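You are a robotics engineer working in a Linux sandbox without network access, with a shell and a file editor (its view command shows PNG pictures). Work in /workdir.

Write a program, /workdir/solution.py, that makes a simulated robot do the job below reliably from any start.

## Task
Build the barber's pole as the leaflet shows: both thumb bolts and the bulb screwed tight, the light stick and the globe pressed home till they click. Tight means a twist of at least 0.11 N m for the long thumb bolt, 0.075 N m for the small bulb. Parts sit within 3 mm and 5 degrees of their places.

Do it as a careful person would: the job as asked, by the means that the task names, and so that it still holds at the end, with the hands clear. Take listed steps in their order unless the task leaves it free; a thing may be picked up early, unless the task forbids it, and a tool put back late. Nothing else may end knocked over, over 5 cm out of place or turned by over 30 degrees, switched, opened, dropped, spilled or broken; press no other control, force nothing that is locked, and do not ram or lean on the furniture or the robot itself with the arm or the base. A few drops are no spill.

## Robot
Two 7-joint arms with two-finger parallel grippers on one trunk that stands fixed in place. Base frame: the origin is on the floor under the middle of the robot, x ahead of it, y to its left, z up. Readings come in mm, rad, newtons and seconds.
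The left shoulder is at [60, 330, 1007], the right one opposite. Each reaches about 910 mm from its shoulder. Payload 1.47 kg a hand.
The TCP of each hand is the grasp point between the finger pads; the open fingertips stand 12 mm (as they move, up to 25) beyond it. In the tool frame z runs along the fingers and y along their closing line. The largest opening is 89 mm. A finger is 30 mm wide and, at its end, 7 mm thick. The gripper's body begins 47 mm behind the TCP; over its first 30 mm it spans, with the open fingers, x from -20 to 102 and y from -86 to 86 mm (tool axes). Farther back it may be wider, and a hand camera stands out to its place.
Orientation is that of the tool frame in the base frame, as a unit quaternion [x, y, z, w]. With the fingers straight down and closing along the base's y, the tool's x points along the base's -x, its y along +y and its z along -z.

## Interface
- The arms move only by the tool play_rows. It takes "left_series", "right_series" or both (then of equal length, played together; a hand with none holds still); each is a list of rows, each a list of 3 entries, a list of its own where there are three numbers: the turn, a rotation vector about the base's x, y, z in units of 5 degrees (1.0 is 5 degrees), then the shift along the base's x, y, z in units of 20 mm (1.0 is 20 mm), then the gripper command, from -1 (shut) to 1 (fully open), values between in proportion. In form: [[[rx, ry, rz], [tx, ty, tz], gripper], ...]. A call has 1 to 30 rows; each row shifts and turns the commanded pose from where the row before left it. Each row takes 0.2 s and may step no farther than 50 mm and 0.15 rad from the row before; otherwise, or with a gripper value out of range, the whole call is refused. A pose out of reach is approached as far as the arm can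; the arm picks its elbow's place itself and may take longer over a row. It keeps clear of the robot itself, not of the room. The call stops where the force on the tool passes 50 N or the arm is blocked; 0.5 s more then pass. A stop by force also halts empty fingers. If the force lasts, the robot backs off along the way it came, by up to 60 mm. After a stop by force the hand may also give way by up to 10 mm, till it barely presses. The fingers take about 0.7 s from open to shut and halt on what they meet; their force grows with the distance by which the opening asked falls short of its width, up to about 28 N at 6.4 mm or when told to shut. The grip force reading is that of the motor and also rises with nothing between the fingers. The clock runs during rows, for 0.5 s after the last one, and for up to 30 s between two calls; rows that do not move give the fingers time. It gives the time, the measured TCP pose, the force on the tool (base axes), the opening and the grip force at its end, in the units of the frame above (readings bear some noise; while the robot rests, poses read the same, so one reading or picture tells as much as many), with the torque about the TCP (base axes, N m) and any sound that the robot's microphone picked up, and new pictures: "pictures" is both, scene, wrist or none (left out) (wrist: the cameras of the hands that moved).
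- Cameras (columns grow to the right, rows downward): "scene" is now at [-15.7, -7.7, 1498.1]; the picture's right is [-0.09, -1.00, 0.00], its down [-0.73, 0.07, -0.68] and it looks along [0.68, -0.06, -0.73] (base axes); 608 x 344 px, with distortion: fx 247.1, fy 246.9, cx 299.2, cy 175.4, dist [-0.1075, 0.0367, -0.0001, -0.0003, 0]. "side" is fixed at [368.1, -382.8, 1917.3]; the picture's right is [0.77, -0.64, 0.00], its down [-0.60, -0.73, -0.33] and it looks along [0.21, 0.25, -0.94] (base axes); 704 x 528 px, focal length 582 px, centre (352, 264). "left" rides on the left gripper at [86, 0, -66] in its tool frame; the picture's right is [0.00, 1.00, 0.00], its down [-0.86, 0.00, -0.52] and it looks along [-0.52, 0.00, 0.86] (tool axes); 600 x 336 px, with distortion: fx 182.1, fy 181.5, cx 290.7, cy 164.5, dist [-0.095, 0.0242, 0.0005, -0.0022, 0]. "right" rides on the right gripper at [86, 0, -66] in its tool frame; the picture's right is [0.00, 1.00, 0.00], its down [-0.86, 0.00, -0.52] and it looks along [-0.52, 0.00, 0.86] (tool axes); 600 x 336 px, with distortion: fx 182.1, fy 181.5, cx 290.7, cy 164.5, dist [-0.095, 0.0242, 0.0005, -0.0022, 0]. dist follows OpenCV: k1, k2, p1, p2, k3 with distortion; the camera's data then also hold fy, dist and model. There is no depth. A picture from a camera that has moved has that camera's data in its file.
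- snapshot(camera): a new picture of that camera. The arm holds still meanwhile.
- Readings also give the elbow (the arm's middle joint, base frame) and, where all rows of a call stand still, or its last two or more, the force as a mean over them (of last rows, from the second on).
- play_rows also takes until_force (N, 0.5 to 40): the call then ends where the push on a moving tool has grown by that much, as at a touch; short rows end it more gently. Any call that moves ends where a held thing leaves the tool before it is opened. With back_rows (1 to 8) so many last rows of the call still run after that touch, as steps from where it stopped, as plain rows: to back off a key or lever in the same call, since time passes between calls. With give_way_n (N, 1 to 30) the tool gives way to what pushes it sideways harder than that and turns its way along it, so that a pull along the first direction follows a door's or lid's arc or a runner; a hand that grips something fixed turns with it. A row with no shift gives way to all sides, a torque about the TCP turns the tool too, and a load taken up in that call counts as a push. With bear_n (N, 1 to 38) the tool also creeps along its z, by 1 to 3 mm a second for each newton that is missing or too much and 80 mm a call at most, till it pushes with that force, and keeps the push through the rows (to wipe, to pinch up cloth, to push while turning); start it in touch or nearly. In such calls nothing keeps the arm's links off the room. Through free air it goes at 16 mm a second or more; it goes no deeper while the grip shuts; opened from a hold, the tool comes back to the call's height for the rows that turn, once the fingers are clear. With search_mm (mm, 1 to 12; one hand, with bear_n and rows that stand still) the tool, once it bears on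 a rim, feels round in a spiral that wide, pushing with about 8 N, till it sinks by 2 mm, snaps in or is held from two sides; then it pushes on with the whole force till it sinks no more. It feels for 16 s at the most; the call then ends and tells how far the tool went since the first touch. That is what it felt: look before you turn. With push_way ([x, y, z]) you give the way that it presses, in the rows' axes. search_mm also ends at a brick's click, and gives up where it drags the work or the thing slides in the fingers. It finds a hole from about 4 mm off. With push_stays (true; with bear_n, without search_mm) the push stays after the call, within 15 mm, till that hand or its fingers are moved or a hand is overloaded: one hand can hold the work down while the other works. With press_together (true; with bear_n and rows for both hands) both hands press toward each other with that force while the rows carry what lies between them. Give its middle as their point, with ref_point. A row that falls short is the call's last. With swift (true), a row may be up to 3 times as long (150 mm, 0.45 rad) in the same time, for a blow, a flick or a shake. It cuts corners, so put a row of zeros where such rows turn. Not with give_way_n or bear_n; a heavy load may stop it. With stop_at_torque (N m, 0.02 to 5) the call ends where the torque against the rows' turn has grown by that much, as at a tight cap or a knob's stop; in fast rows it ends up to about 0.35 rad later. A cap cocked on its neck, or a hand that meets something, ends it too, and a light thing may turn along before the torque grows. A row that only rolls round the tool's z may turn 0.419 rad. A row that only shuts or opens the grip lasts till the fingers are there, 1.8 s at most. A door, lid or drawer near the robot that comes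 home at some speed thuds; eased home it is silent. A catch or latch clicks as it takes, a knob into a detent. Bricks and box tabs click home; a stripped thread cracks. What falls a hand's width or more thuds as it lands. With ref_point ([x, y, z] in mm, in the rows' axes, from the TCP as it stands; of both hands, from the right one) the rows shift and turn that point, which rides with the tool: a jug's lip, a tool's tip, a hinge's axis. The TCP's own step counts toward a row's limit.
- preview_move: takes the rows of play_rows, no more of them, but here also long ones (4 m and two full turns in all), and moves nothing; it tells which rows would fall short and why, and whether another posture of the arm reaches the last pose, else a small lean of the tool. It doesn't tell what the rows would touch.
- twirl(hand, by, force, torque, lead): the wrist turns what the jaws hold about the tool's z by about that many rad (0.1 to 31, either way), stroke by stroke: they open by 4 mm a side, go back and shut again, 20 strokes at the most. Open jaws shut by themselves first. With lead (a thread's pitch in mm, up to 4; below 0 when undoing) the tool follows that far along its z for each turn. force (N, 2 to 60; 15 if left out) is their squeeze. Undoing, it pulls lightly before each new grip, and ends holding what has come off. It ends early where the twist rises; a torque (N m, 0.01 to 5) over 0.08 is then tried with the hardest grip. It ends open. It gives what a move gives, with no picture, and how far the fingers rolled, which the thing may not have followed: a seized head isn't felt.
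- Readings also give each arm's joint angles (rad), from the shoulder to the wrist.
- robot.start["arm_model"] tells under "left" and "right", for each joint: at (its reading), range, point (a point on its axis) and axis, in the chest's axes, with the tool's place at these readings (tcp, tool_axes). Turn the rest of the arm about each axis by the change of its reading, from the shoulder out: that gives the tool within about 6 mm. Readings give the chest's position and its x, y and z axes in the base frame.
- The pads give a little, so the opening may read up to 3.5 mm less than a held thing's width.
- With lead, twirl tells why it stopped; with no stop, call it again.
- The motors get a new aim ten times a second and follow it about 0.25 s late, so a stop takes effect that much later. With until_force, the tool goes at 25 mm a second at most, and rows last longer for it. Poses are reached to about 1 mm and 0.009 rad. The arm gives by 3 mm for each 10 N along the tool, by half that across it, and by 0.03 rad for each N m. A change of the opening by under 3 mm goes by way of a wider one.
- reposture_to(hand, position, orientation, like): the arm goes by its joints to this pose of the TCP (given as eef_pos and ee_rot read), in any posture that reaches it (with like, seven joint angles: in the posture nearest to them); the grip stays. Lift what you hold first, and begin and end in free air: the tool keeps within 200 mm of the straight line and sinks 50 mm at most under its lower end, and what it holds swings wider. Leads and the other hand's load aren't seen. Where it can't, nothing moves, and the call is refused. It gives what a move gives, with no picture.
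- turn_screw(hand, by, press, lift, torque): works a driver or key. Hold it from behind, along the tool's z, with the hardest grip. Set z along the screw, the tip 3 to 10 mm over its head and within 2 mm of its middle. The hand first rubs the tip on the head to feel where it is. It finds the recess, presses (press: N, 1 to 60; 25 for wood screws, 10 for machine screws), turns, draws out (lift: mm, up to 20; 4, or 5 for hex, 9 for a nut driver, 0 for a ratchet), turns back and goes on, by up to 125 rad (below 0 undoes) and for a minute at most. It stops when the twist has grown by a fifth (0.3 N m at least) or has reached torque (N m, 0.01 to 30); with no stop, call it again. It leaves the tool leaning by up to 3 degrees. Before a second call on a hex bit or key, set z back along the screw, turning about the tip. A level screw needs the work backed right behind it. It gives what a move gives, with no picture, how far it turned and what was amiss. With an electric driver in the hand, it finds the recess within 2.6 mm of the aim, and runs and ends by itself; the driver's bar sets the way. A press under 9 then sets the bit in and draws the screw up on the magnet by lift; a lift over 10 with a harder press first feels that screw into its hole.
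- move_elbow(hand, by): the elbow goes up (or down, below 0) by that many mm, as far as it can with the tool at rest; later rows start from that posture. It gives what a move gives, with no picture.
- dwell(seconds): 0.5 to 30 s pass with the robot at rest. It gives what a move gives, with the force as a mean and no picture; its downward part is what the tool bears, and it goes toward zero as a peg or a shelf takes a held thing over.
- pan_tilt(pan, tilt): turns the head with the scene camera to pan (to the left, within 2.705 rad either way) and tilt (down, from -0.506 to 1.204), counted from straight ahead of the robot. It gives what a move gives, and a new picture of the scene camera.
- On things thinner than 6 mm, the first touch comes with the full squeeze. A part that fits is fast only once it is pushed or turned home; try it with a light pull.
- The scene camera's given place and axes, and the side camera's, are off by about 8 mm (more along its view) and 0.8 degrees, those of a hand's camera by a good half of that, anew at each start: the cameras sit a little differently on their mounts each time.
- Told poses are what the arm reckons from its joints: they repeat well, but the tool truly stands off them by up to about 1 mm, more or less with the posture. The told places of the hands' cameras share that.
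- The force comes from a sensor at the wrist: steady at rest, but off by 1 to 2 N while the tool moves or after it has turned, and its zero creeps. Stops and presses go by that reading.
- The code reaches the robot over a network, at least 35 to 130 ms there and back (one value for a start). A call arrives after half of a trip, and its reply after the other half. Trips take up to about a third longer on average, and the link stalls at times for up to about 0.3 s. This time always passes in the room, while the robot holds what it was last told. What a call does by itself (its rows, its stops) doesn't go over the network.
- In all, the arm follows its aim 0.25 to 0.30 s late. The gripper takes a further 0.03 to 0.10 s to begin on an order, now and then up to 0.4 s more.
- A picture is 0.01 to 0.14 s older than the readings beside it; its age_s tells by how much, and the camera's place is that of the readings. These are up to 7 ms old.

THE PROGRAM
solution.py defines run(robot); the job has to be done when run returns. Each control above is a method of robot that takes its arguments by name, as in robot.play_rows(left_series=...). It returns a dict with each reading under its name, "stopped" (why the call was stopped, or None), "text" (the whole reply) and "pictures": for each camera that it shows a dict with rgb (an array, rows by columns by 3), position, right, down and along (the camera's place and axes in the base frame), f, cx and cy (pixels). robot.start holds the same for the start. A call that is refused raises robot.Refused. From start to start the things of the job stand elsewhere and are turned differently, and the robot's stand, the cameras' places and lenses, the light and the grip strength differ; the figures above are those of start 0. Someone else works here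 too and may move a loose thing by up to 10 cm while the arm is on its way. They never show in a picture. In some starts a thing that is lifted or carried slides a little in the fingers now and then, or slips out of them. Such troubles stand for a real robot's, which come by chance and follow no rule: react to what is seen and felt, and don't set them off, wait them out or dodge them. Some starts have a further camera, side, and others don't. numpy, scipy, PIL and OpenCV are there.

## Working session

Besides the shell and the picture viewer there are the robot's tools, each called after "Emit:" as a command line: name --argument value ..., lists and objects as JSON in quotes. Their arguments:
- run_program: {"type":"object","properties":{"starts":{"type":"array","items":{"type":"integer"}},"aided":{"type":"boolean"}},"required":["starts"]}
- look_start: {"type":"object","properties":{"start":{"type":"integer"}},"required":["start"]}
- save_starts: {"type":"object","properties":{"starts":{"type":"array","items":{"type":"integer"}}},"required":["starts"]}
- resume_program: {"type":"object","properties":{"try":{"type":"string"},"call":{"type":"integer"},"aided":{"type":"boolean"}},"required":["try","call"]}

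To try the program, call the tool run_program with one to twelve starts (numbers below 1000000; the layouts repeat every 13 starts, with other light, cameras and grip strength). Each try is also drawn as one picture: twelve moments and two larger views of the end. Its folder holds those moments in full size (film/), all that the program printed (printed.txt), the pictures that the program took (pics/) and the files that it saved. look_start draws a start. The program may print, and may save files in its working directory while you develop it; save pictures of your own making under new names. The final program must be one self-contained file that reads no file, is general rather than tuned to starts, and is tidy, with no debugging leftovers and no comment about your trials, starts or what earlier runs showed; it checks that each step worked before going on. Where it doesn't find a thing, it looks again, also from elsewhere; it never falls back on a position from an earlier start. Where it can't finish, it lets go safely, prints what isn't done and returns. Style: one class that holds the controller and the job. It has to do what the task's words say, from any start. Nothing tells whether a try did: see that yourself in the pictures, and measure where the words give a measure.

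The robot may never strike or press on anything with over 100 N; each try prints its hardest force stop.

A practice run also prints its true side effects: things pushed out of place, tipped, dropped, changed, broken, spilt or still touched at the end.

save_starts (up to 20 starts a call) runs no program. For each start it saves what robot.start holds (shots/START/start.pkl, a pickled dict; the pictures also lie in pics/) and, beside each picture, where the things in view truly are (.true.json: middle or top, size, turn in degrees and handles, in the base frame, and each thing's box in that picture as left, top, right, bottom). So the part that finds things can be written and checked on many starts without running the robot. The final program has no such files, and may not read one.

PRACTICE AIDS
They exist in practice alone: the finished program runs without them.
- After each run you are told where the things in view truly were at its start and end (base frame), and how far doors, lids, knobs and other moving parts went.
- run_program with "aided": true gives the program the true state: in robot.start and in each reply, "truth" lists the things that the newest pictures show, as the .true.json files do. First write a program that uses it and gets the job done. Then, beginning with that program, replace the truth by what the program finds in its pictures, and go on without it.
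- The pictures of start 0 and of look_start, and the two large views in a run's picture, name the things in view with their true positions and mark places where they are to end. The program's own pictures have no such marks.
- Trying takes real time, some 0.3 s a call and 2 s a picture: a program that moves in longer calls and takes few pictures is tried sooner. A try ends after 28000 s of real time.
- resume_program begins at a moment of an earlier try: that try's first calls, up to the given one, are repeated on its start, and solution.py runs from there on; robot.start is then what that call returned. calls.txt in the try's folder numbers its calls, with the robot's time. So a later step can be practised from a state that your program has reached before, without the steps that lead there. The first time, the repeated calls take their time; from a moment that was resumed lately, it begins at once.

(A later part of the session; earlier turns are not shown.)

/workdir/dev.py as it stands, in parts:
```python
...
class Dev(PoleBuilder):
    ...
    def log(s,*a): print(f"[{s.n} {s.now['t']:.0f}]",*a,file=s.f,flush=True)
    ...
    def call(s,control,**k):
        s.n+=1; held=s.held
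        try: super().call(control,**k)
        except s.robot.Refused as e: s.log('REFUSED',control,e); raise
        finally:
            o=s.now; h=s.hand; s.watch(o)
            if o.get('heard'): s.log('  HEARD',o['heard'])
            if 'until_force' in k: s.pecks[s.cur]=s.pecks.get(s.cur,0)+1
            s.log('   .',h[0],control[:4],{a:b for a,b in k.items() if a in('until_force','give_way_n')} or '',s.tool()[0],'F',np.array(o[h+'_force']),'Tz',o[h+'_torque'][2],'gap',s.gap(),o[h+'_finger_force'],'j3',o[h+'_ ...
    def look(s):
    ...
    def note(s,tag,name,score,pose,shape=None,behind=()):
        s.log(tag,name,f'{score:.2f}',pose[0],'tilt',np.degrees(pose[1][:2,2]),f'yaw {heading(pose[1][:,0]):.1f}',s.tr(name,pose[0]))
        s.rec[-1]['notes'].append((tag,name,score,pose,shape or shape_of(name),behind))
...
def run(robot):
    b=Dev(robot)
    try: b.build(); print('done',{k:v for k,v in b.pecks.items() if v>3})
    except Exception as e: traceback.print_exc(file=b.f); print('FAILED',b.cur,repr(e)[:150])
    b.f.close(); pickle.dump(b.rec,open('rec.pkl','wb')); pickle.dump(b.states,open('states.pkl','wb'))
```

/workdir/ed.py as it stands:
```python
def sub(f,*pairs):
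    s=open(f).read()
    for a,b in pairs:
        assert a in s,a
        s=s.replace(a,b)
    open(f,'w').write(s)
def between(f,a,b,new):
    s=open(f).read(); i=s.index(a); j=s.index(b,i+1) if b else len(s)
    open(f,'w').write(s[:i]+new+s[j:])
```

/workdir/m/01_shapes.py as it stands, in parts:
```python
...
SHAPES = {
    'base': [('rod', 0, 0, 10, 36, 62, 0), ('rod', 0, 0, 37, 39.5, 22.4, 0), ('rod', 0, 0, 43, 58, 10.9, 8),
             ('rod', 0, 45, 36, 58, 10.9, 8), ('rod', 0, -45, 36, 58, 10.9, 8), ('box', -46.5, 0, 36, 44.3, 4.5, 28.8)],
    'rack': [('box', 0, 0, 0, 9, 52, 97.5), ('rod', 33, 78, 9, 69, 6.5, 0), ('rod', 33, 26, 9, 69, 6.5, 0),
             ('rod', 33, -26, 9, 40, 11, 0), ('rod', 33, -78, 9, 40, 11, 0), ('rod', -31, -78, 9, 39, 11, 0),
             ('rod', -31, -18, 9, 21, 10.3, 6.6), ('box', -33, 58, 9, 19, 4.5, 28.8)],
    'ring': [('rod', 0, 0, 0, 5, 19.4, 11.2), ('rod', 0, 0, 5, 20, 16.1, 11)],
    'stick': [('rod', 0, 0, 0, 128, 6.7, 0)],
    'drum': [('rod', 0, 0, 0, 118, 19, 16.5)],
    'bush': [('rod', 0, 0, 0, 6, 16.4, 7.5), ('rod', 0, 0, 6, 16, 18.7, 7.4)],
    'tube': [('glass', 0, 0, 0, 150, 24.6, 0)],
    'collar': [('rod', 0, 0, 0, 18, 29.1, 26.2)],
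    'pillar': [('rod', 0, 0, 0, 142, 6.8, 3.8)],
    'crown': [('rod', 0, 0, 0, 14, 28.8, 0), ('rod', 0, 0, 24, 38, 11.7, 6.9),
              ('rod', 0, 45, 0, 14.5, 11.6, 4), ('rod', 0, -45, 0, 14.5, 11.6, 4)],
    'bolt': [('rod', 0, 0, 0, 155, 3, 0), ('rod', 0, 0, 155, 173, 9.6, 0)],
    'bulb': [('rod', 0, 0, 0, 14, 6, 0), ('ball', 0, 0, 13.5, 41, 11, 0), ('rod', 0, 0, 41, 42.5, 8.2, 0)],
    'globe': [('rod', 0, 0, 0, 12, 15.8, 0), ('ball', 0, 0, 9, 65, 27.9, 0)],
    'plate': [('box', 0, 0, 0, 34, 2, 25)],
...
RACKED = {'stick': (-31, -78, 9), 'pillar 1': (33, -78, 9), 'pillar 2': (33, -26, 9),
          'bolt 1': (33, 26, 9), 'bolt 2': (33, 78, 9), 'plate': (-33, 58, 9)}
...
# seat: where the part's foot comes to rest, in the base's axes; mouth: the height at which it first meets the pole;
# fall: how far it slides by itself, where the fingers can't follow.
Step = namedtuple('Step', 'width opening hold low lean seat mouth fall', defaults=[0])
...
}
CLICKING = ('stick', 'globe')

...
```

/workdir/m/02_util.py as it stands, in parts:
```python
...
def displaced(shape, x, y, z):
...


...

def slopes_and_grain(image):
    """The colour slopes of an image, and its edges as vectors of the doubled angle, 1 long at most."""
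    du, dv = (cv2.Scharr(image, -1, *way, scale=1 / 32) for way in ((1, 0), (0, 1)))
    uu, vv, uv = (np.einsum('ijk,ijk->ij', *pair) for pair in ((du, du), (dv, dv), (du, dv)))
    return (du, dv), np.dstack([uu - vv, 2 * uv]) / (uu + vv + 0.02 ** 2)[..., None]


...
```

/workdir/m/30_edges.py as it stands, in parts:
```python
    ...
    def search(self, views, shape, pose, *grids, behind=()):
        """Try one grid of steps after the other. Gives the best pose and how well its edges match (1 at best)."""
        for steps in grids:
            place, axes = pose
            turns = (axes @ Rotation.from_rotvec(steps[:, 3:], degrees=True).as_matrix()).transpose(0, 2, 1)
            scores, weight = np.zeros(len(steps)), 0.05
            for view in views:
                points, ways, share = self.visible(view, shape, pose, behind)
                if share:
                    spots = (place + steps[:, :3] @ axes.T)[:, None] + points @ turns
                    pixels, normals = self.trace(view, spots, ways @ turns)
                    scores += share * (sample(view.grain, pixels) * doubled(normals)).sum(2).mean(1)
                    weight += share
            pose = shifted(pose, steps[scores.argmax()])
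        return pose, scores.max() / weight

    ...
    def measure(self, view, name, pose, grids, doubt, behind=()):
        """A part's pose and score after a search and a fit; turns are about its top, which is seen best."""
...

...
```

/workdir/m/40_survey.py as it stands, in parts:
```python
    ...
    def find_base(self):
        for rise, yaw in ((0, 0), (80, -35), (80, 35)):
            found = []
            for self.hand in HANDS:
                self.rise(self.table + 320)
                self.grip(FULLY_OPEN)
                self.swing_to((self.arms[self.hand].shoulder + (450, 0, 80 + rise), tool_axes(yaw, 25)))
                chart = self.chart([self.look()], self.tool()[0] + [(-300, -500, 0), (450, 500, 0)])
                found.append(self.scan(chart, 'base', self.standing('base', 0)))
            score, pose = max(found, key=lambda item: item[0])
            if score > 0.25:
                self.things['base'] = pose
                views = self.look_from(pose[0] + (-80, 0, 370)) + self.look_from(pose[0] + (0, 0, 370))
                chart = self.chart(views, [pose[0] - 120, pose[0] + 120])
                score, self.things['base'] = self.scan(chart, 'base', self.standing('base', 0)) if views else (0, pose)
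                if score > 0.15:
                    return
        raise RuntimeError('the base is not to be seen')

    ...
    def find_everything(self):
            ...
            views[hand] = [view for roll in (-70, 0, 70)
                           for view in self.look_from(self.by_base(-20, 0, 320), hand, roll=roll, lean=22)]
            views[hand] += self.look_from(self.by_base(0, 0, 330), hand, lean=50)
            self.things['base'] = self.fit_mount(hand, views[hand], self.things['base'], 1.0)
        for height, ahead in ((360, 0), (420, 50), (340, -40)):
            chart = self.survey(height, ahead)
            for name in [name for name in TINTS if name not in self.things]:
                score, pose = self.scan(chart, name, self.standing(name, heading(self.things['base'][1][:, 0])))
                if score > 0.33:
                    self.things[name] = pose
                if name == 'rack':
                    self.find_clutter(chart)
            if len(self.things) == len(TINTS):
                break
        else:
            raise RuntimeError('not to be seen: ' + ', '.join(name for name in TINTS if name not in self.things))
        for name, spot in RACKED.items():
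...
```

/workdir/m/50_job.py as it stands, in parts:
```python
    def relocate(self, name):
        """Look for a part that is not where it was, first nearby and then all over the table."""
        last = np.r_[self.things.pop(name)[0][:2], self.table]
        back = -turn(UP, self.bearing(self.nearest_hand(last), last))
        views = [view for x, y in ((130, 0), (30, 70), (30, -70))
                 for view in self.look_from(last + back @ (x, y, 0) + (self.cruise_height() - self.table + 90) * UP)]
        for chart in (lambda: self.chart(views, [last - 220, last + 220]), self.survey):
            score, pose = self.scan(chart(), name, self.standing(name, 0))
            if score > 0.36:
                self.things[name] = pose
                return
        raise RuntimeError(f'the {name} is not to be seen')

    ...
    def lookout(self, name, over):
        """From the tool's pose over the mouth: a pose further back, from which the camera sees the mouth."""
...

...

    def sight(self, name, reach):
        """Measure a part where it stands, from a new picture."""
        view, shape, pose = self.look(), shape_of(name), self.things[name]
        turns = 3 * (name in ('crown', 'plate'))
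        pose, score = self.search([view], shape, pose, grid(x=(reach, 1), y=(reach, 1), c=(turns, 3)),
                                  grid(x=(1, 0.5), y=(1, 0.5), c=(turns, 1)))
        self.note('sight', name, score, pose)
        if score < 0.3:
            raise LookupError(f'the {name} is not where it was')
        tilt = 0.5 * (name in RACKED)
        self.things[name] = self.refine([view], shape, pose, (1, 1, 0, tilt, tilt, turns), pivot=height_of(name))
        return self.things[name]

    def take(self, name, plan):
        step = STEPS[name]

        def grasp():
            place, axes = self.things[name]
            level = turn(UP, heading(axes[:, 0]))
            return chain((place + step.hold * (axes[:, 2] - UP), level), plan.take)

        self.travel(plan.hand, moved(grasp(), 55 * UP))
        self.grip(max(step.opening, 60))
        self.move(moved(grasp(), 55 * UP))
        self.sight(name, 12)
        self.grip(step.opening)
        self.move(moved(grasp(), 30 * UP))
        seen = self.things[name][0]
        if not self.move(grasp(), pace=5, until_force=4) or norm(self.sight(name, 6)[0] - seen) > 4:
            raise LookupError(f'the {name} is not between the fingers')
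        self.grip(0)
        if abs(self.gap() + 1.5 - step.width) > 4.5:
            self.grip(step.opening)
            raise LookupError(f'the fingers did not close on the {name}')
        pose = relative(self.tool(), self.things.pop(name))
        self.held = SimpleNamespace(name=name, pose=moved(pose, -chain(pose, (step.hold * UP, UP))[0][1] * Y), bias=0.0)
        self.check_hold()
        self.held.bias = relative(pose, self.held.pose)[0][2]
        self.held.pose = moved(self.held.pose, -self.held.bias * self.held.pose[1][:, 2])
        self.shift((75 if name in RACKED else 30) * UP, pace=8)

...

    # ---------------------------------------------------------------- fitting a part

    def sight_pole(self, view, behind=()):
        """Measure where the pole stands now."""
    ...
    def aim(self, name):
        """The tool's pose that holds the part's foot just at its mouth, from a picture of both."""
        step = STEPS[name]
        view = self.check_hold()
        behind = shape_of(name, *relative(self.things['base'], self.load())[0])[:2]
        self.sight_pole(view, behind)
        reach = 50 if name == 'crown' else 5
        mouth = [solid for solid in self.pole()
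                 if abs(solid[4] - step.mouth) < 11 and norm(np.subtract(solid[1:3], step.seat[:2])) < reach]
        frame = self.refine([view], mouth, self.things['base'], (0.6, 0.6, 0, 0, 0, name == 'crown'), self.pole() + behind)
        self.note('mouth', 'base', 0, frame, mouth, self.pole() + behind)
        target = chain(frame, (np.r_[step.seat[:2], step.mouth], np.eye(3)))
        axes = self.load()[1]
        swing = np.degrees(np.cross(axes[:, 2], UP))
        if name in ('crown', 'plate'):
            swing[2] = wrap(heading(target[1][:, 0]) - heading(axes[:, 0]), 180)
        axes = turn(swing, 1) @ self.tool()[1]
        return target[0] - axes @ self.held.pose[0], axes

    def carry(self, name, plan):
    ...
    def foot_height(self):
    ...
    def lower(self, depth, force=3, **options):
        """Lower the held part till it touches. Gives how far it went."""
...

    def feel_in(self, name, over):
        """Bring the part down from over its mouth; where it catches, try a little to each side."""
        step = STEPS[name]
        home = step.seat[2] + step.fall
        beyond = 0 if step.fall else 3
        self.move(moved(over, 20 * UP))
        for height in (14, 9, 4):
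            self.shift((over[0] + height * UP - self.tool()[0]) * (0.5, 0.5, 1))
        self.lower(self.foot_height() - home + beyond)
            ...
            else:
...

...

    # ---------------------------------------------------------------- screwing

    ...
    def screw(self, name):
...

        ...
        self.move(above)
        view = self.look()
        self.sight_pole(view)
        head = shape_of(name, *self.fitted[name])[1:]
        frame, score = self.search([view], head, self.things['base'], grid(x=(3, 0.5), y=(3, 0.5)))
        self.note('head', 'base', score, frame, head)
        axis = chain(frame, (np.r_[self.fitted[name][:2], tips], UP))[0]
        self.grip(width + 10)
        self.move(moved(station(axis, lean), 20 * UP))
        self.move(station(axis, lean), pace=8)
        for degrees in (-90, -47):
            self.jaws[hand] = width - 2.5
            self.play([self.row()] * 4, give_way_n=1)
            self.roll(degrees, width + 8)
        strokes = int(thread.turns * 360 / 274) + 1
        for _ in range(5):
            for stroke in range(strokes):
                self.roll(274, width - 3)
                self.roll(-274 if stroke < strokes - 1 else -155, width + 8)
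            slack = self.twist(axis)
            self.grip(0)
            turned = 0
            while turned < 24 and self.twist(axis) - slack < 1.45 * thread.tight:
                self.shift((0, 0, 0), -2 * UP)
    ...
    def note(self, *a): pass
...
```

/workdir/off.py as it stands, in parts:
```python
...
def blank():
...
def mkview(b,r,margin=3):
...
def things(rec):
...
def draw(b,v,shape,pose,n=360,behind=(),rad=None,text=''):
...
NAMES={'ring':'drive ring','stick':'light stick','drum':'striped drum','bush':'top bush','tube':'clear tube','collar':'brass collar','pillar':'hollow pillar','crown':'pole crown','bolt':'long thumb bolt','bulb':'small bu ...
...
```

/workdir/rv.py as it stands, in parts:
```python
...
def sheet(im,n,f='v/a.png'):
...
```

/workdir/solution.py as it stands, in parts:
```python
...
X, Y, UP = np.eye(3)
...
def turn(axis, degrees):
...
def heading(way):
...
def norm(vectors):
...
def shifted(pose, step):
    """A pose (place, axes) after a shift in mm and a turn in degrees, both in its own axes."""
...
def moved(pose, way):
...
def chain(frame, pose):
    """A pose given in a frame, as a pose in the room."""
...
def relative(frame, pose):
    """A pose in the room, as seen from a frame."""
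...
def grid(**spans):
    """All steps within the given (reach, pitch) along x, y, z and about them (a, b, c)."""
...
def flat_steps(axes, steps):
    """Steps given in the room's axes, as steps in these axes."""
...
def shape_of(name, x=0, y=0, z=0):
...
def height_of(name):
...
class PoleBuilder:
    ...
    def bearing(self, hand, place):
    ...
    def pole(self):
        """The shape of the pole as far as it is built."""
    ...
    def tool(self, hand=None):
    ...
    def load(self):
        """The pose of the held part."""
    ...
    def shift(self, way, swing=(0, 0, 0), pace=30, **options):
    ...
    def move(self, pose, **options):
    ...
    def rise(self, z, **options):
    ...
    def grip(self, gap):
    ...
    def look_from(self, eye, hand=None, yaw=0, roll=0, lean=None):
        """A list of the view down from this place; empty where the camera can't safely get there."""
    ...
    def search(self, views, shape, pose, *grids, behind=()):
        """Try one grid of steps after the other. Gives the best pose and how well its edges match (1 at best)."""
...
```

```bash
cd /workdir && cat > e1.py <<'EOF'
from ed import *
f='m/01_shapes.py'
sub(f,("('rod', 0, 0, 5, 20, 16.1, 11)","('rod', 0, 0, 5, 20, 15.7, 10.9)"),
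("[('rod', 0, 0, 0, 128, 6.7, 0)]","[('rod', 0, 0, 0, 127, 6.5, 0)]"),
("118, 19, 16.5","118, 18.8, 16.5"),("29.1, 26.2","28.8, 26.3"),("142, 6.8, 3.8","142, 6.6, 4.2"),
("11.7, 6.9","11.5, 7.1"),("11.6, 4)","11.6, 4.2)"),("173, 9.6","173, 9.3"),("65, 27.9","65, 28.1"),("42.5, 8.2","42.5, 8.1"))
between(f,"# fall: how far","CLICKING",'''# slack: within this of its seat nothing can catch it; fall: how far it slides by itself, where fingers can't follow.
Step = namedtuple('Step', 'width opening hold low lean seat mouth slack fall', defaults=[0])
STEPS = {
    'ring': Step(33, 52, 13, 5, 30, (0, 0, 43), 58, 7),
    'stick': Step(14, 30, 117, 0, 30, (0, 0, 43), 63, 9),
    'drum': Step(38, 52, 104, 0, 30, (0, 0, 48), 171, 7),
    'bush': Step(38, 52, 11, 6, 30, (0, 0, 160), 171, 3),
    'tube': Step(50, 66, 135, 0, 30, (0, 0, 36), 176, 1.5),
    'collar': Step(59, 75, 9, 3, 55, (0, 0, 36), 186, 8, 31),
    'pillar 1': Step(14, 28, 134, 0, 30, (0, 45, 44), 58, 7),
    'pillar 2': Step(14, 28, 134, 0, 30, (0, -45, 44), 58, 7),
    'crown': Step(23, 62, 31, 25, 30, (0, 0, 180), 186, 2.5),
    'bolt 1': Step(20, 34, 160, 0, 30, (0, 45, 43), 195, 8, 17),
    'bolt 2': Step(20, 34, 160, 0, 30, (0, -45, 43), 195, 8, 17),
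    'bulb': Step(22, 40, 30, 19, 30, (0, 0, 210), 218, 4),
    'globe': Step(56, 74, 37, 0, 30, (0, 0, 204), 248, 8),
    'plate': Step(50, 66, 26, 11, 60, (-46.5, 0, 36), 44, 4),
}
TURNED = ('crown', 'plate')
''')
f='m/50_job.py'
between(f,"    def sight(self","    def take(",'''    def sight(self, view, name, reach):
        """Measure a part where it stands."""
        turns, tilt = 3 * (name in TURNED), 0.5 * (name in RACKED)
        rack = shape_of('rack', *np.negative(RACKED[name])) if name in RACKED else ()
        grids = grid(x=(reach, 1), y=(reach, 1), c=(turns, 3)), grid(x=(1, 0.5), y=(1, 0.5), c=(turns, 1))
        pose, score = self.measure(view, name, self.things[name], grids, (1, 1, 0, tilt, tilt, turns), rack)
        self.note('sight', name, score, pose)
        if score < 0.3:
            raise LookupError(f'the {name} is not where it was')
        self.things[name] = pose
        return pose

''')
sub(f,("self.sight(name, 12)","self.sight(self.look(), name, 12)"),("self.sight(name, 6)","self.sight(self.look(), name, 6)"))
between(f,"        pose = relative(self.tool(), self.things.pop(name))","    # ---------------------------------------------------------------- fitting",'''        view = self.look()
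        pose = relative(self.tool(), self.sight(view, name, 4))
        del self.things[name]
        self.held = SimpleNamespace(name=name, pose=pose, skew=np.zeros(3), origin=self.tool())
        self.check_hold(view)
        self.held.skew, self.held.pose = self.held.pose[0] - pose[0], pose
        self.shift((75 if name in RACKED else 30) * UP, pace=8)

    def check_hold(self, view):
        """Measure how the part sits in the fingers. The skew is how far off that was while its place was known."""
        name, skew = self.held.name, self.tool()[1] @ self.held.skew
        pose = moved(self.load(), skew)
        level = turn(UP, 90 - heading(self.tool()[1][:, 1])) @ pose[1]
        tilts = flat_steps(level, grid(a=(2, 0.5), b=(5, 0.5)))
        doubt = (1, 1, 1, 0.5, 0.5, 2 * (name in TURNED))
        kept, slid = (self.measure(view, name, pose, (flat_steps(level, steps), tilts), doubt) for steps in (
            grid(x=(1, 0.5), y=(1, 0.5), z=(2, 1)), grid(x=(5, 0.5), y=(1, 0.5), z=(16, 1)) - (0, 0, 10, 0, 0, 0)))
        pose, score = slid if slid[1] > kept[1] + 0.05 else kept
        self.note('hold', name, score, pose)
        self.held.pose = relative(self.tool(), moved(pose, -skew))

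''')
sub(f,("        view = self.check_hold()\n","        view = self.look()\n        self.check_hold(view)\n"),("if name in ('crown', 'plate'):","if name in TURNED:"))
between(f,"    def feel_in(","    # ---------------------------------------------------------------- screwing",'''    def clicked(self):
        return 'snap' in self.sounds or 'click' in self.sounds

    def feel_in(self, name, over):
        """Bring the part down from over its mouth; where it catches, try a little to each side."""
        step = STEPS[name]
        home = step.seat[2] + step.fall
        beyond = 0 if step.fall else 6
        self.sounds = ''
        self.move(moved(over, 20 * UP), until_force=5)
        for height in (14, 9, 4):
            if not self.shift((over[0] + height * UP - self.tool()[0]) * (0.5, 0.5, 1), until_force=3):
                break
        else:
            self.lower(self.foot_height() - home + beyond)
        for _ in range(5):
            if step.fall and home + step.slack < self.foot_height() < step.mouth - 5:
                self.lower(self.foot_height() - home, 4, give_way_n=1)
            place, caught = self.tool()[0], self.foot_height()
            if self.clicked() or caught < home + step.slack:
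                return True
            nearly = caught < home + 5
            spots = [(1.1, angle) for angle in (0, 180, 60, 240, 120, 300)]
            for radius, angle in spots + [(2.2, angle) for angle in range(0, 360, 36) if not nearly] + [(0, 0)]:
                aside = radius * turn(UP, heading(over[1][:, 2]) + angle) @ X
                self.shift(2.5 * UP)
                self.shift((place + aside - self.tool()[0]) * (1, 1, 0))
                self.lower(self.foot_height() - home + beyond)
                if self.clicked() or self.foot_height() < caught - 2:
                    break
            else:
                return nearly
        return False

    def press_home(self):
        """Press harder and harder till the part clicks."""
        for force in (6, 10, 15, 20, 26):
            if not self.clicked():
                self.shift(-12 * UP, pace=1, until_force=force)
        return self.clicked()

    def let_go(self):
        name, self.held = self.held.name, None
        self.grip(STEPS[name].width + 4)
        self.shift(45 * UP, pace=8)

    def inspect(self, name):
        """See from the side that a part has come to rest on its seat."""
        seat = self.seat(name)[0]
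        eye = np.r_[seat[:2], max(self.table + 290, seat[2] + height_of(name) + 130)]
        views = (view for rise, yaw, lean in product((0, 50), (0, -35, 35), (50, 35)) for view in self.look_from(
            eye + turn(UP, self.bearing(self.hand, seat) + yaw) @ (-2.6 * lean, 0, rise), self.hand, yaw, lean=lean))
        view = next(views)
        self.sight_pole(view, shape_of(name, *STEPS[name].seat))
        behind = displaced(self.pole(), *np.negative(STEPS[name].seat))
        grids = [grid(y=(2, 0.5), z=(20, 0.5)) + (0, 0, 16, 0, 0, 0)]
        pose, score = self.measure(view, name, self.seat(name), grids, (0.3, 0.3, 2, 0.3, 0.3, 0), behind)
        self.note('seat', name, score, pose, None, behind)

    def fit(self, name):
        """Take one part to its place on the pole."""
        plan = self.plan(name)
        self.take(name, plan)
        self.carry(name, plan)
        for _ in range(3):
            over = self.aim(name)
            if self.feel_in(name, over) and (name not in CLICKING or self.press_home()):
                self.let_go()
                self.inspect(name)
                self.fitted[name] = STEPS[name].seat
                return
            self.rise(over[0][2] + 22, pace=8)
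            self.move(self.lookout(name, over))
        raise RuntimeError(f'the {name} does not go into its place')

''')
sub('dev.py',("s.log(tag,name,f'{score:.2f}'","s.log(tag,name,f'dz {pose[0][2]-s.seat(name)[0][2]:.1f}' if tag=='seat' else '',f'{score:.2f}'"),
("print('done',{k:v for k,v in b.pecks.items() if v>3})","print('done',{k:v for k,v in b.pecks.items() if v>8})"),
("o['stopped'][:14 if 'until_force' in k else 150]","o['stopped'][:30 if 'until_force' in k else 150]"))
EOF
python e1.py && cat m/*.py dev.py > solution.py && python -c "import solution" && cat > t8.py <<'EOF'
from off import *
# replay of in-hand measurement against truth: t8.py RUNS [name regex]
E={};im=[]
for d,rec in load(sys.argv[1]):
  b=blank(); b.things={}; b.note=lambda *a:setattr(b,'nt',a)
  last=None
  for r in rec:
    for tag,name,score,pose,shape,behind in r['notes']:
        n=name.split()[0]
        if len(sys.argv)>2 and not re.search(sys.argv[2],name): continue
        if tag=='sight' and r['gap']>STEPS[name].width+4: last=pose
        if tag=='hold':
            b.mount[r['hand']]=r['mount']; v=mkview(b,r); b.tool=lambda:r['pose']
            T=[t for t in r['truth'] if t['name']==NAMES[n]]
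            if not T: continue
            t=min(T,key=lambda t:norm(t['centre'][:2]-pose[0][:2]))
            L=turn(UP,heading(r['pose'][1][:,1])+90); tc=(t['centre']-r['pose'][0])@L
            if last is not None:
                b.things[name]=last; last=None; t0=tc
                try: p=relative(b.tool(),b.sight(v,name,4))
                except LookupError: p=relative(b.tool(),b.nt[3])
                s0=b.nt[2]; b.held=SimpleNamespace(name=name,pose=p,skew=np.zeros(3)); b.check_hold(v); b.held.skew,b.held.pose=b.held.pose[0]-p[0],p; first=True
                e0=(t['centre']-chain(b.load(),(height_of(n)/2*UP,UP))[0])@L
            else:
                b.check_hold(v); p=b.load()
                e=(t['centre']-chain(p,(height_of(n)/2*UP,UP))[0])@L
                tx=f"{d.split('start')[1]}:{r['label']}"
                E.setdefault(n,[]).append((tx,e0,e,tc-t0,s0,b.nt[2],t['tilt'],np.degrees(p[1][:,2]@L)[:2],norm(b.held.skew)))
                if (abs(e)>(1.6,1.6,2.6)).any(): im.append(draw(b,v,SHAPES[n],b.nt[3],300,text=tx))
np.set_printoptions(precision=1)
for n,l in E.items():
    e0,e=(np.array([x[k] for x in l]) for k in(1,2))
    print(n,len(l),'shut',e0.mean(0),e0.std(0),'aim',e.mean(0),e.std(0),'sc %.2f %.2f'%(min(x[4] for x in l),min(x[5] for x in l)),'skew %.1f'%max(x[8] for x in l))
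    for x in l:
        if (abs(x[2])>(1.6,1.6,2.6)).any() or norm(x[3])>2.5: print('    ',x[0],'err',x[2],'slid',x[3],'sc %.2f'%x[5],'tilt',x[6],x[7])
if im: sheet(im[:18],6)
EOF
python t8.py 020
```

```text
ring 1 shut [-1.2 -1.1  0. ] [0. 0. 0.] aim [-0.5 -0.3  0.5] [0. 0. 0.] sc 0.74 0.69 skew 0.7
     5:118 ring err [-0.5 -0.3  0.5] slid [-2.9  0.4  0. ] sc 0.69 tilt 4 [-3.7  1.4]
stick 1 shut [-3.2 -1.1  0.5] [0. 0. 0.] aim [-4.7  1.2 26. ] [0. 0. 0.] sc 0.47 0.42 skew 10.5
     5:147 stick err [-4.7  1.2 26. ] slid [ 0.1  1.  -0.3] sc 0.42 tilt 0 [-0.3  0. ]
drum 1 shut [-0.3  0.3  0. ] [0. 0. 0.] aim [-4.4  0.4  6.8] [0. 0. 0.] sc 0.73 0.68 skew 8.0
     5:210 drum err [-4.4  0.4  6.8] slid [0.5 0.2 0.6] sc 0.68 tilt 1 [1.  1.2]
bush 1 shut [0.1 0.4 0. ] [0. 0. 0.] aim [ 0.3 -0.2  0.3] [0. 0. 0.] sc 0.86 0.75 skew 0.4
tube 3 shut [-0.5  0.   0. ] [0. 0. 0.] aim [-1.1 -0.9 -3.3] [0.3 0.3 0.4] sc 0.53 0.59 skew 3.4
     5:262 tube err [-1.  -1.  -3.7] slid [-1.  -0.2 -4.5] sc 0.59 tilt 1 [-1.   0.2]
     5:319 tube err [-0.8 -1.3 -2.8] slid [-1.9 -0.2 -3.7] sc 0.60 tilt 1 [ 0.1 -0.1]
     5:376 tube err [-1.6 -0.6 -3.5] slid [-3.2  0.3 -4.7] sc 0.59 tilt 1 [ 0.7 -0.1]
collar 1 shut [0.2 0.6 0. ] [0. 0. 0.] aim [-1.1  0.3  4. ] [0. 0. 0.] sc 0.94 0.89 skew 0.3
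     5:399 collar err [-1.1  0.3  4. ] slid [-1.8 -0.7  0.8] sc 0.89 tilt 0 [5.5 2. ]
pillar 3 shut [-0.2 -0.7 -0. ] [0.5 0.5 0. ] aim [-2.3  0.2 25.4] [1.  2.4 0.6] sc 0.53 0.26 skew 9.7
     5:430 pillar 1 err [-2.8 -3.1 24.6] slid [-0.   0.  -0.8] sc 0.51 tilt 0 [-3.2 -3.5]
     5:453 pillar 2 err [-3.3  1.8 25.5] slid [-0.2  0.4 -0.1] sc 0.26 tilt 0 [0.9 1.4]
     5:509 pillar 2 err [-0.9  2.  26.2] slid [-1.8  0.3  0. ] sc 0.27 tilt 1 [4.6 0.8]
crown 1 shut [0. 0. 0.] [0. 0. 0.] aim [ 1.1 -0.1 -0.6] [0. 0. 0.] sc 0.67 0.65 skew 1.8
bolt 2 shut [-1.4 -1.4  0.5] [0. 0. 0.] aim [ 3.5 -0.7  1.8] [0.  0.1 1.6] sc 0.71 0.69 skew 4.4
     5:568 bolt 1 err [ 3.5 -0.6  0.2] slid [ 0.3  0.1 -1.3] sc 0.69 tilt 1 [-0.3  1.1]
     5:598 bolt 2 err [ 3.5 -0.9  3.4] slid [  0.7   0.4 -17.3] sc 0.79 tilt 1 [-0.8  0.6]
bulb 1 shut [-1.4 -0.5  0.8] [0. 0. 0.] aim [ 1.6 -0.9 -0.6] [0. 0. 0.] sc 0.53 0.54 skew 1.5
globe 3 shut [-0.6 -1.4 -0.5] [0. 0. 0.] aim [-0.9 -0.7  0.4] [0.2 0.3 0.3] sc 0.83 0.83 skew 0.4
```

View /workdir/v/a.png

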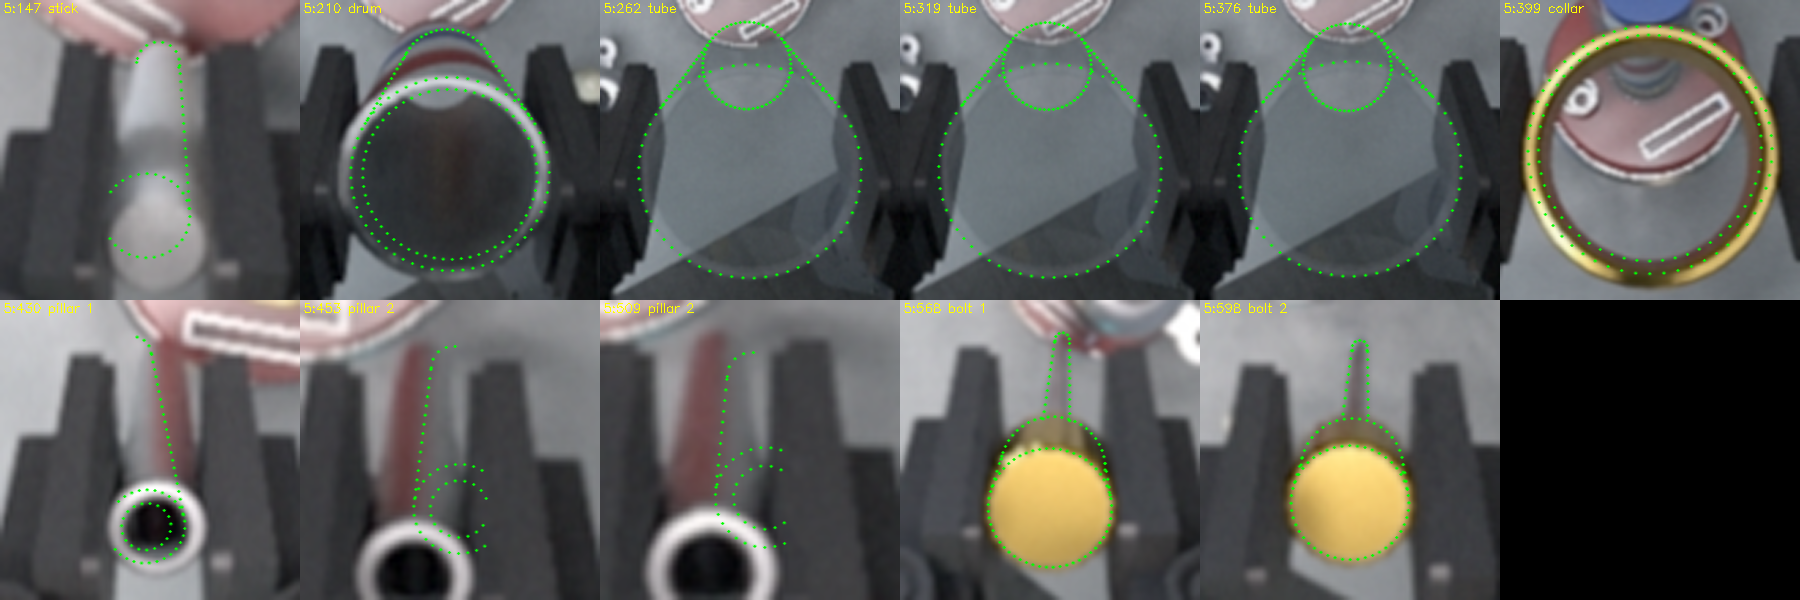

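```bash
cd /workdir && cat > e1.py <<'EOF'
from ed import *
sub('m/02_util.py',("def slopes_and_grain(image):","def slopes_and_grain(image, sharpen=1):"),
("    return (du, dv), np.dstack([uu - vv, 2 * uv]) / (uu + vv + 0.02 ** 2)[..., None]",
"    power = np.sqrt((uu + vv) * cv2.dilate(uu + vv, np.ones((sharpen, sharpen))))\n    return (du, dv), np.dstack([uu - vv, 2 * uv]) / (power + 0.02 ** 2)[..., None]"))
sub('m/30_edges.py',("slopes_and_grain(image)","slopes_and_grain(image, 3)"))
f='m/50_job.py'
sub(f,("        self.check_hold(view)\n        self.held.skew","        self.check_hold(view, 0)\n        self.held.skew"),("def check_hold(self, view):","def check_hold(self, view, may_slide=True):"),("slid if slid[1]","slid if may_slide and slid[1]"))
sub('t8.py',("b.check_hold(v); b.held.skew","b.check_hold(v,0); b.held.skew"))
EOF
python e1.py; python t8.py 020 | cut -c1-120
```

```text
ring 1 shut [-1.2 -1.1  0. ] [0. 0. 0.] aim [-0.9 -0.8  0.1] [0. 0. 0.] sc 0.62 0.58 skew 0.8
     5:118 ring err [-0.9 -0.8  0.1] slid [-2.9  0.4  0. ] sc 0.58 tilt 4 [-4.3  2. ]
stick 1 shut [0.3 0.9 0.5] [0. 0. 0.] aim [ 2.6 -3.3  4.4] [0. 0. 0.] sc 0.36 0.42 skew 2.8
     5:147 stick err [ 2.6 -3.3  4.4] slid [ 0.1  1.  -0.3] sc 0.42 tilt 0 [ 0.7 -1.5]
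drum 1 shut [-0.3  0.3  0. ] [0. 0. 0.] aim [-4.4  0.5  6.7] [0. 0. 0.] sc 0.60 0.52 skew 8.0
     5:210 drum err [-4.4  0.5  6.7] slid [0.5 0.2 0.6] sc 0.52 tilt 1 [1.  1.2]
bush 1 shut [0.1 0.4 0. ] [0. 0. 0.] aim [1.3 0.  1.4] [0. 0. 0.] sc 0.70 0.60 skew 0.9
tube 3 shut [-0.5  0.1  0. ] [0. 0. 0.] aim [-0.8 -0.9 -0.6] [0.3 0.3 0.4] sc 0.45 0.44 skew 1.2
     5:262 tube err [-0.7 -1.  -1. ] slid [-1.  -0.2 -4.5] sc 0.44 tilt 1 [-1.   0.2]
     5:319 tube err [-0.5 -1.3 -0.1] slid [-1.9 -0.2 -3.7] sc 0.51 tilt 1 [ 0.1 -0.2]
     5:376 tube err [-1.2 -0.5 -0.7] slid [-3.2  0.3 -4.7] sc 0.47 tilt 1 [ 0.7 -0.1]
collar 1 shut [0.2 0.6 0. ] [0. 0. 0.] aim [0.4 0.1 0. ] [0. 0. 0.] sc 0.83 0.81 skew 0.1
pillar 3 shut [-0.2 -0.7 -0. ] [0.5 0.5 0. ] aim [-2.4  0.2 25.5] [0.9 2.2 0.8] sc 0.43 0.24 skew 9.9
     5:430 pillar 1 err [-2.3 -3.  24.4] slid [-0.   0.  -0.8] sc 0.38 tilt 0 [-2.9 -3.4]
     5:453 pillar 2 err [-3.6  1.6 25.6] slid [-0.2  0.4 -0.1] sc 0.24 tilt 0 [0.9 1.3]
     5:509 pillar 2 err [-1.3  1.9 26.4] slid [-1.8  0.3  0. ] sc 0.25 tilt 1 [4.5 0.8]
crown 1 shut [0. 0. 0.] [0. 0. 0.] aim [ 0.9  0.1 -0.4] [0. 0. 0.] sc 0.56 0.54 skew 1.1
bolt 2 shut [-1.3 -1.4  0.5] [0.1 0.1 0. ] aim [ 3.1 -1.   0.9] [1.1 0.1 1.5] sc 0.54 0.55 skew 5.1
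     5:568 bolt 1 err [ 2.  -0.8 -0.6] slid [ 0.3  0.1 -1.3] sc 0.55 tilt 1 [-1.6  1.3]
     5:598 bolt 2 err [ 4.1 -1.1  2.4] slid [  0.7   0.4 -17.3] sc 0.67 tilt 1 [-0.4  0.6]
bulb 1 shut [-1.4 -0.5  0.8] [0. 0. 0.] aim [ 1.8 -1.5 -0.4] [0. 0. 0.] sc 0.44 0.45 skew 1.1
     5:683 bulb err [ 1.8 -1.5 -0.4] slid [ 0.5 -0.1 -0.8] sc 0.45 tilt 1 [ 3.5 -2.4]
globe 3 shut [-0.6 -1.4 -0.5] [0. 0. 0.] aim [-0.9 -0.8  0.4] [0.2 0.3 0.2] sc 0.73 0.71 skew 0.4
```

```bash
cd /workdir && cat > e1.py <<'EOF'
from ed import *
sub('m/30_edges.py',("""            pose = shifted(pose, steps[scores.argmax()])
        return pose, scores.max() / weight""","""            best = (scores / weight - 0.004 * norm(steps * (1, 1, 1, 3, 3, 0))).argmax()
            pose = shifted(pose, steps[best])
        return pose, scores[best] / weight"""))
f='m/50_job.py'
between(f,"        view = self.look()\n        pose = relative(self.tool(), self.sight","    # ---------------------------------------------------------------- fitting",'''        view = self.look()
        pose = self.sight(view, name, 3)
        seeming, _ = self.measure(view, name, pose, [grid()], (1, 1, 2, 0, 0, 0))
        self.note('hold', name, 0, seeming)
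        self.held = SimpleNamespace(name=name, pose=relative(self.tool(), self.things.pop(name)), origin=self.tool(),
                                    skew=(seeming[0] - pose[0]) @ self.tool()[1])
        self.shift((75 if name in RACKED else 30) * UP, pace=8)

    def check_hold(self, view):
        """Measure how the part sits in the fingers. The skew is how far off that was while its place was known."""
        name, skew = self.held.name, self.tool()[1] @ self.held.skew
        pose = moved(self.load(), skew)
        level = turn(UP, 90 - heading(self.tool()[1][:, 1])) @ pose[1]
        grids = [flat_steps(level, grid(x=(5, 0.5), y=(0.5, 0.5), z=(16, 1)) - (0, 0, 10, 0, 0, 0)),
                 flat_steps(level, grid(a=(2, 0.5), b=(5, 0.5)))]
        pose, score = self.measure(view, name, pose, grids, (1, 1, 2, 0.5, 0.5, 2 * (name in TURNED)))
        self.note('hold', name, score, pose)
        self.held.pose = relative(self.tool(), moved(pose, -skew))

''')
between('t8.py',"                try: p=","                e0=",'''                try: p=b.sight(v,name,3)
                except LookupError: p=b.nt[3]
                q,_=b.measure(v,name,p,[grid()],(1,1,2,0,0,0))
                s0=b.nt[2]; b.held=SimpleNamespace(name=name,pose=relative(b.tool(),p),skew=(q[0]-p[0])@b.tool()[1])
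''')
EOF
python e1.py; python t8.py 020 | cut -c1-120; sed -i 's/if score < 0.3:/if score < 0.25:/' m/50_job.py; sed -i 's/if score > 0.33:/if score > 0.28:/; s/if score > 0.25:/if score > 0.21:/' m/40_survey.py; sed -i 's/score > 0.36/score > 0.3/' m/50_job.py; cat m/*.py dev.py > solution.py
```

```text
ring 1 shut [-1.2 -1.1  0. ] [0. 0. 0.] aim [-0.8 -0.6  1. ] [0. 0. 0.] sc 0.62 0.56 skew 0.8
     5:118 ring err [-0.8 -0.6  1. ] slid [-2.9  0.4  0. ] sc 0.56 tilt 4 [-2.2  1.1]
stick 1 shut [0.3 0.9 0.5] [0. 0. 0.] aim [ 4.5 -2.3 13. ] [0. 0. 0.] sc 0.36 0.53 skew 0.9
     5:147 stick err [ 4.5 -2.3 13. ] slid [ 0.1  1.  -0.3] sc 0.53 tilt 0 [-0.3 -1.3]
drum 1 shut [-0.3  0.3  0. ] [0. 0. 0.] aim [-0.5  0.4  0.1] [0. 0. 0.] sc 0.60 0.66 skew 0.4
bush 1 shut [0.1 0.4 0. ] [0. 0. 0.] aim [0.4 0.2 0.4] [0. 0. 0.] sc 0.70 0.59 skew 0.4
tube 3 shut [-0.5  0.1  0. ] [0. 0. 0.] aim [-0.9  0.1 -0.9] [0.3 0.3 0.4] sc 0.45 0.48 skew 0.8
     5:262 tube err [-0.8  0.  -1.2] slid [-1.  -0.2 -4.5] sc 0.48 tilt 1 [-1.   0.3]
     5:319 tube err [-0.7 -0.3 -0.4] slid [-1.9 -0.2 -3.7] sc 0.51 tilt 1 [ 0.1 -0.1]
     5:376 tube err [-1.4  0.5 -1. ] slid [-3.2  0.3 -4.7] sc 0.48 tilt 1 [ 0.7 -0.1]
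collar 1 shut [0.2 0.6 0. ] [0. 0. 0.] aim [0.3 0.  0.1] [0. 0. 0.] sc 0.83 0.80 skew 0.1
pillar 3 shut [-0.2 -0.7 -0. ] [0.5 0.5 0. ] aim [-0.3 -0.8  0.4] [0.4 0.2 1.5] sc 0.43 0.60 skew 2.3
crown 1 shut [0. 0. 0.] [0. 0. 0.] aim [0.8 0.1 0. ] [0. 0. 0.] sc 0.55 0.54 skew 0.6
bolt 2 shut [-1.3 -1.4  0.5] [0.1 0.1 0. ] aim [-0.6 -0.3  0.7] [0.8 0.8 1.6] sc 0.54 0.55 skew 4.0
     5:598 bolt 2 err [ 0.2 -1.1  2.3] slid [  0.7   0.4 -17.3] sc 0.67 tilt 1 [-0.4  0.6]
bulb 1 shut [-1.4 -0.5  0.8] [0. 0. 0.] aim [-0.8 -0.6  0.7] [0. 0. 0.] sc 0.44 0.44 skew 1.0
globe 3 shut [-0.6 -1.4 -0.5] [0. 0. 0.] aim [-0.9 -0.7  0.4] [0.2 0.3 0.3] sc 0.73 0.71 skew 0.4
```

```bash
cd /workdir && cat > t9.py <<'EOF'
from off import *
im=[]
for d,rec in load('020'):
  for r in rec:
    for tag,name,score,pose,shape,behind in r['notes']:
        if name=='stick':
            b=blank(); b.mount[r['hand']]=r['mount']; v=mkview(b,r)
            t=[t for t in r['truth'] if t['name']==NAMES[name]][0]
            p=(np.array(t['centre'])-64*UP,np.eye(3))
            im.append(draw(b,v,[('rod',0,0,0,128,6.5,0)],p,400))
sheet(im,4)
EOF
python t9.py; grep -A12 'light stick' shots/5/pics/*scene*.true.json | tr -d ' \n' | cut -c1-300
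```

```text
{"time_s":0.0,"things":[{"name":"drivering","centre":[649.0,-129.0,750.0],"size":[39.0,39.0,20.0],"yaw":-35.0,"tilt":0,"foot_top_z":[740.0,760.0],"box":[338,181,349,191]},{"name":"stripeddrum","centre":[538.0,166.0,799.0],"size":[38.0,38.0,118.0],"yaw":-66.0,"tilt":0,"foot_top_z":[740.0,858.0],"box"
```

View /workdir/v/a.png

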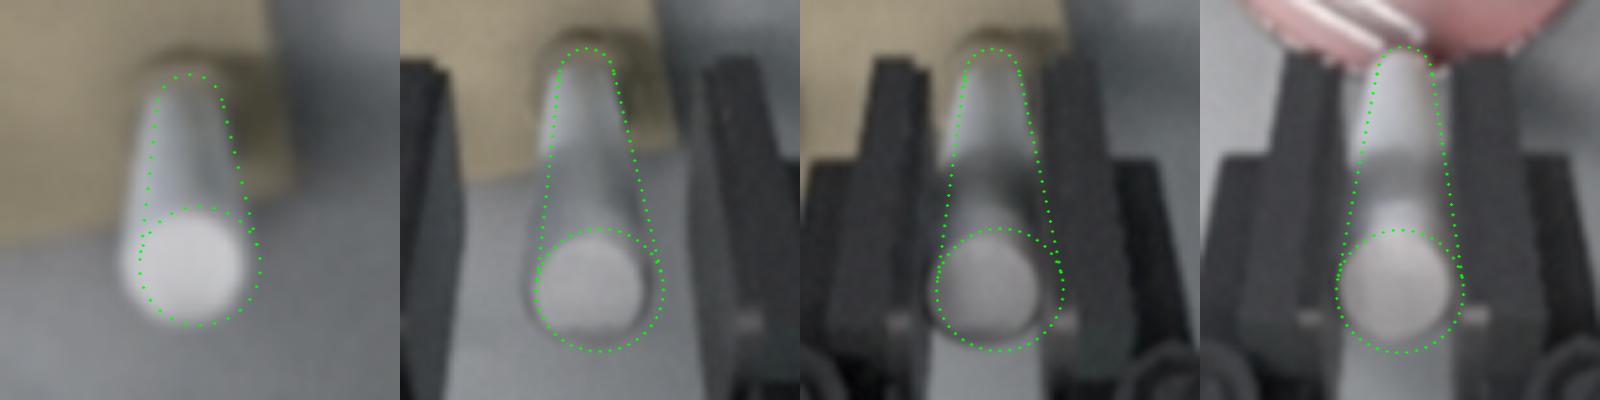

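```bash
cd /workdir && python - <<'EOF'
from ed import *
sub('m/01_shapes.py',("[('rod', 0, 0, 0, 127, 6.5, 0)]","[('rod', 0, 0, 0, 124, 6.9, 0), ('rod', 0, 0, 127.8, 128, 5.55, 0)]"))
EOF
python t8.py 020 stick| cut -c1-120;  cat m/*.py dev.py > solution.py; rm -rf runs/00[3-9]* runs/01[0-7]*
```

```text
stick 1 shut [-1.5 -1.1 -0. ] [0. 0. 0.] aim [-0.2 -1.2 -1.5] [0. 0. 0.] sc 0.45 0.56 skew 0.4
```

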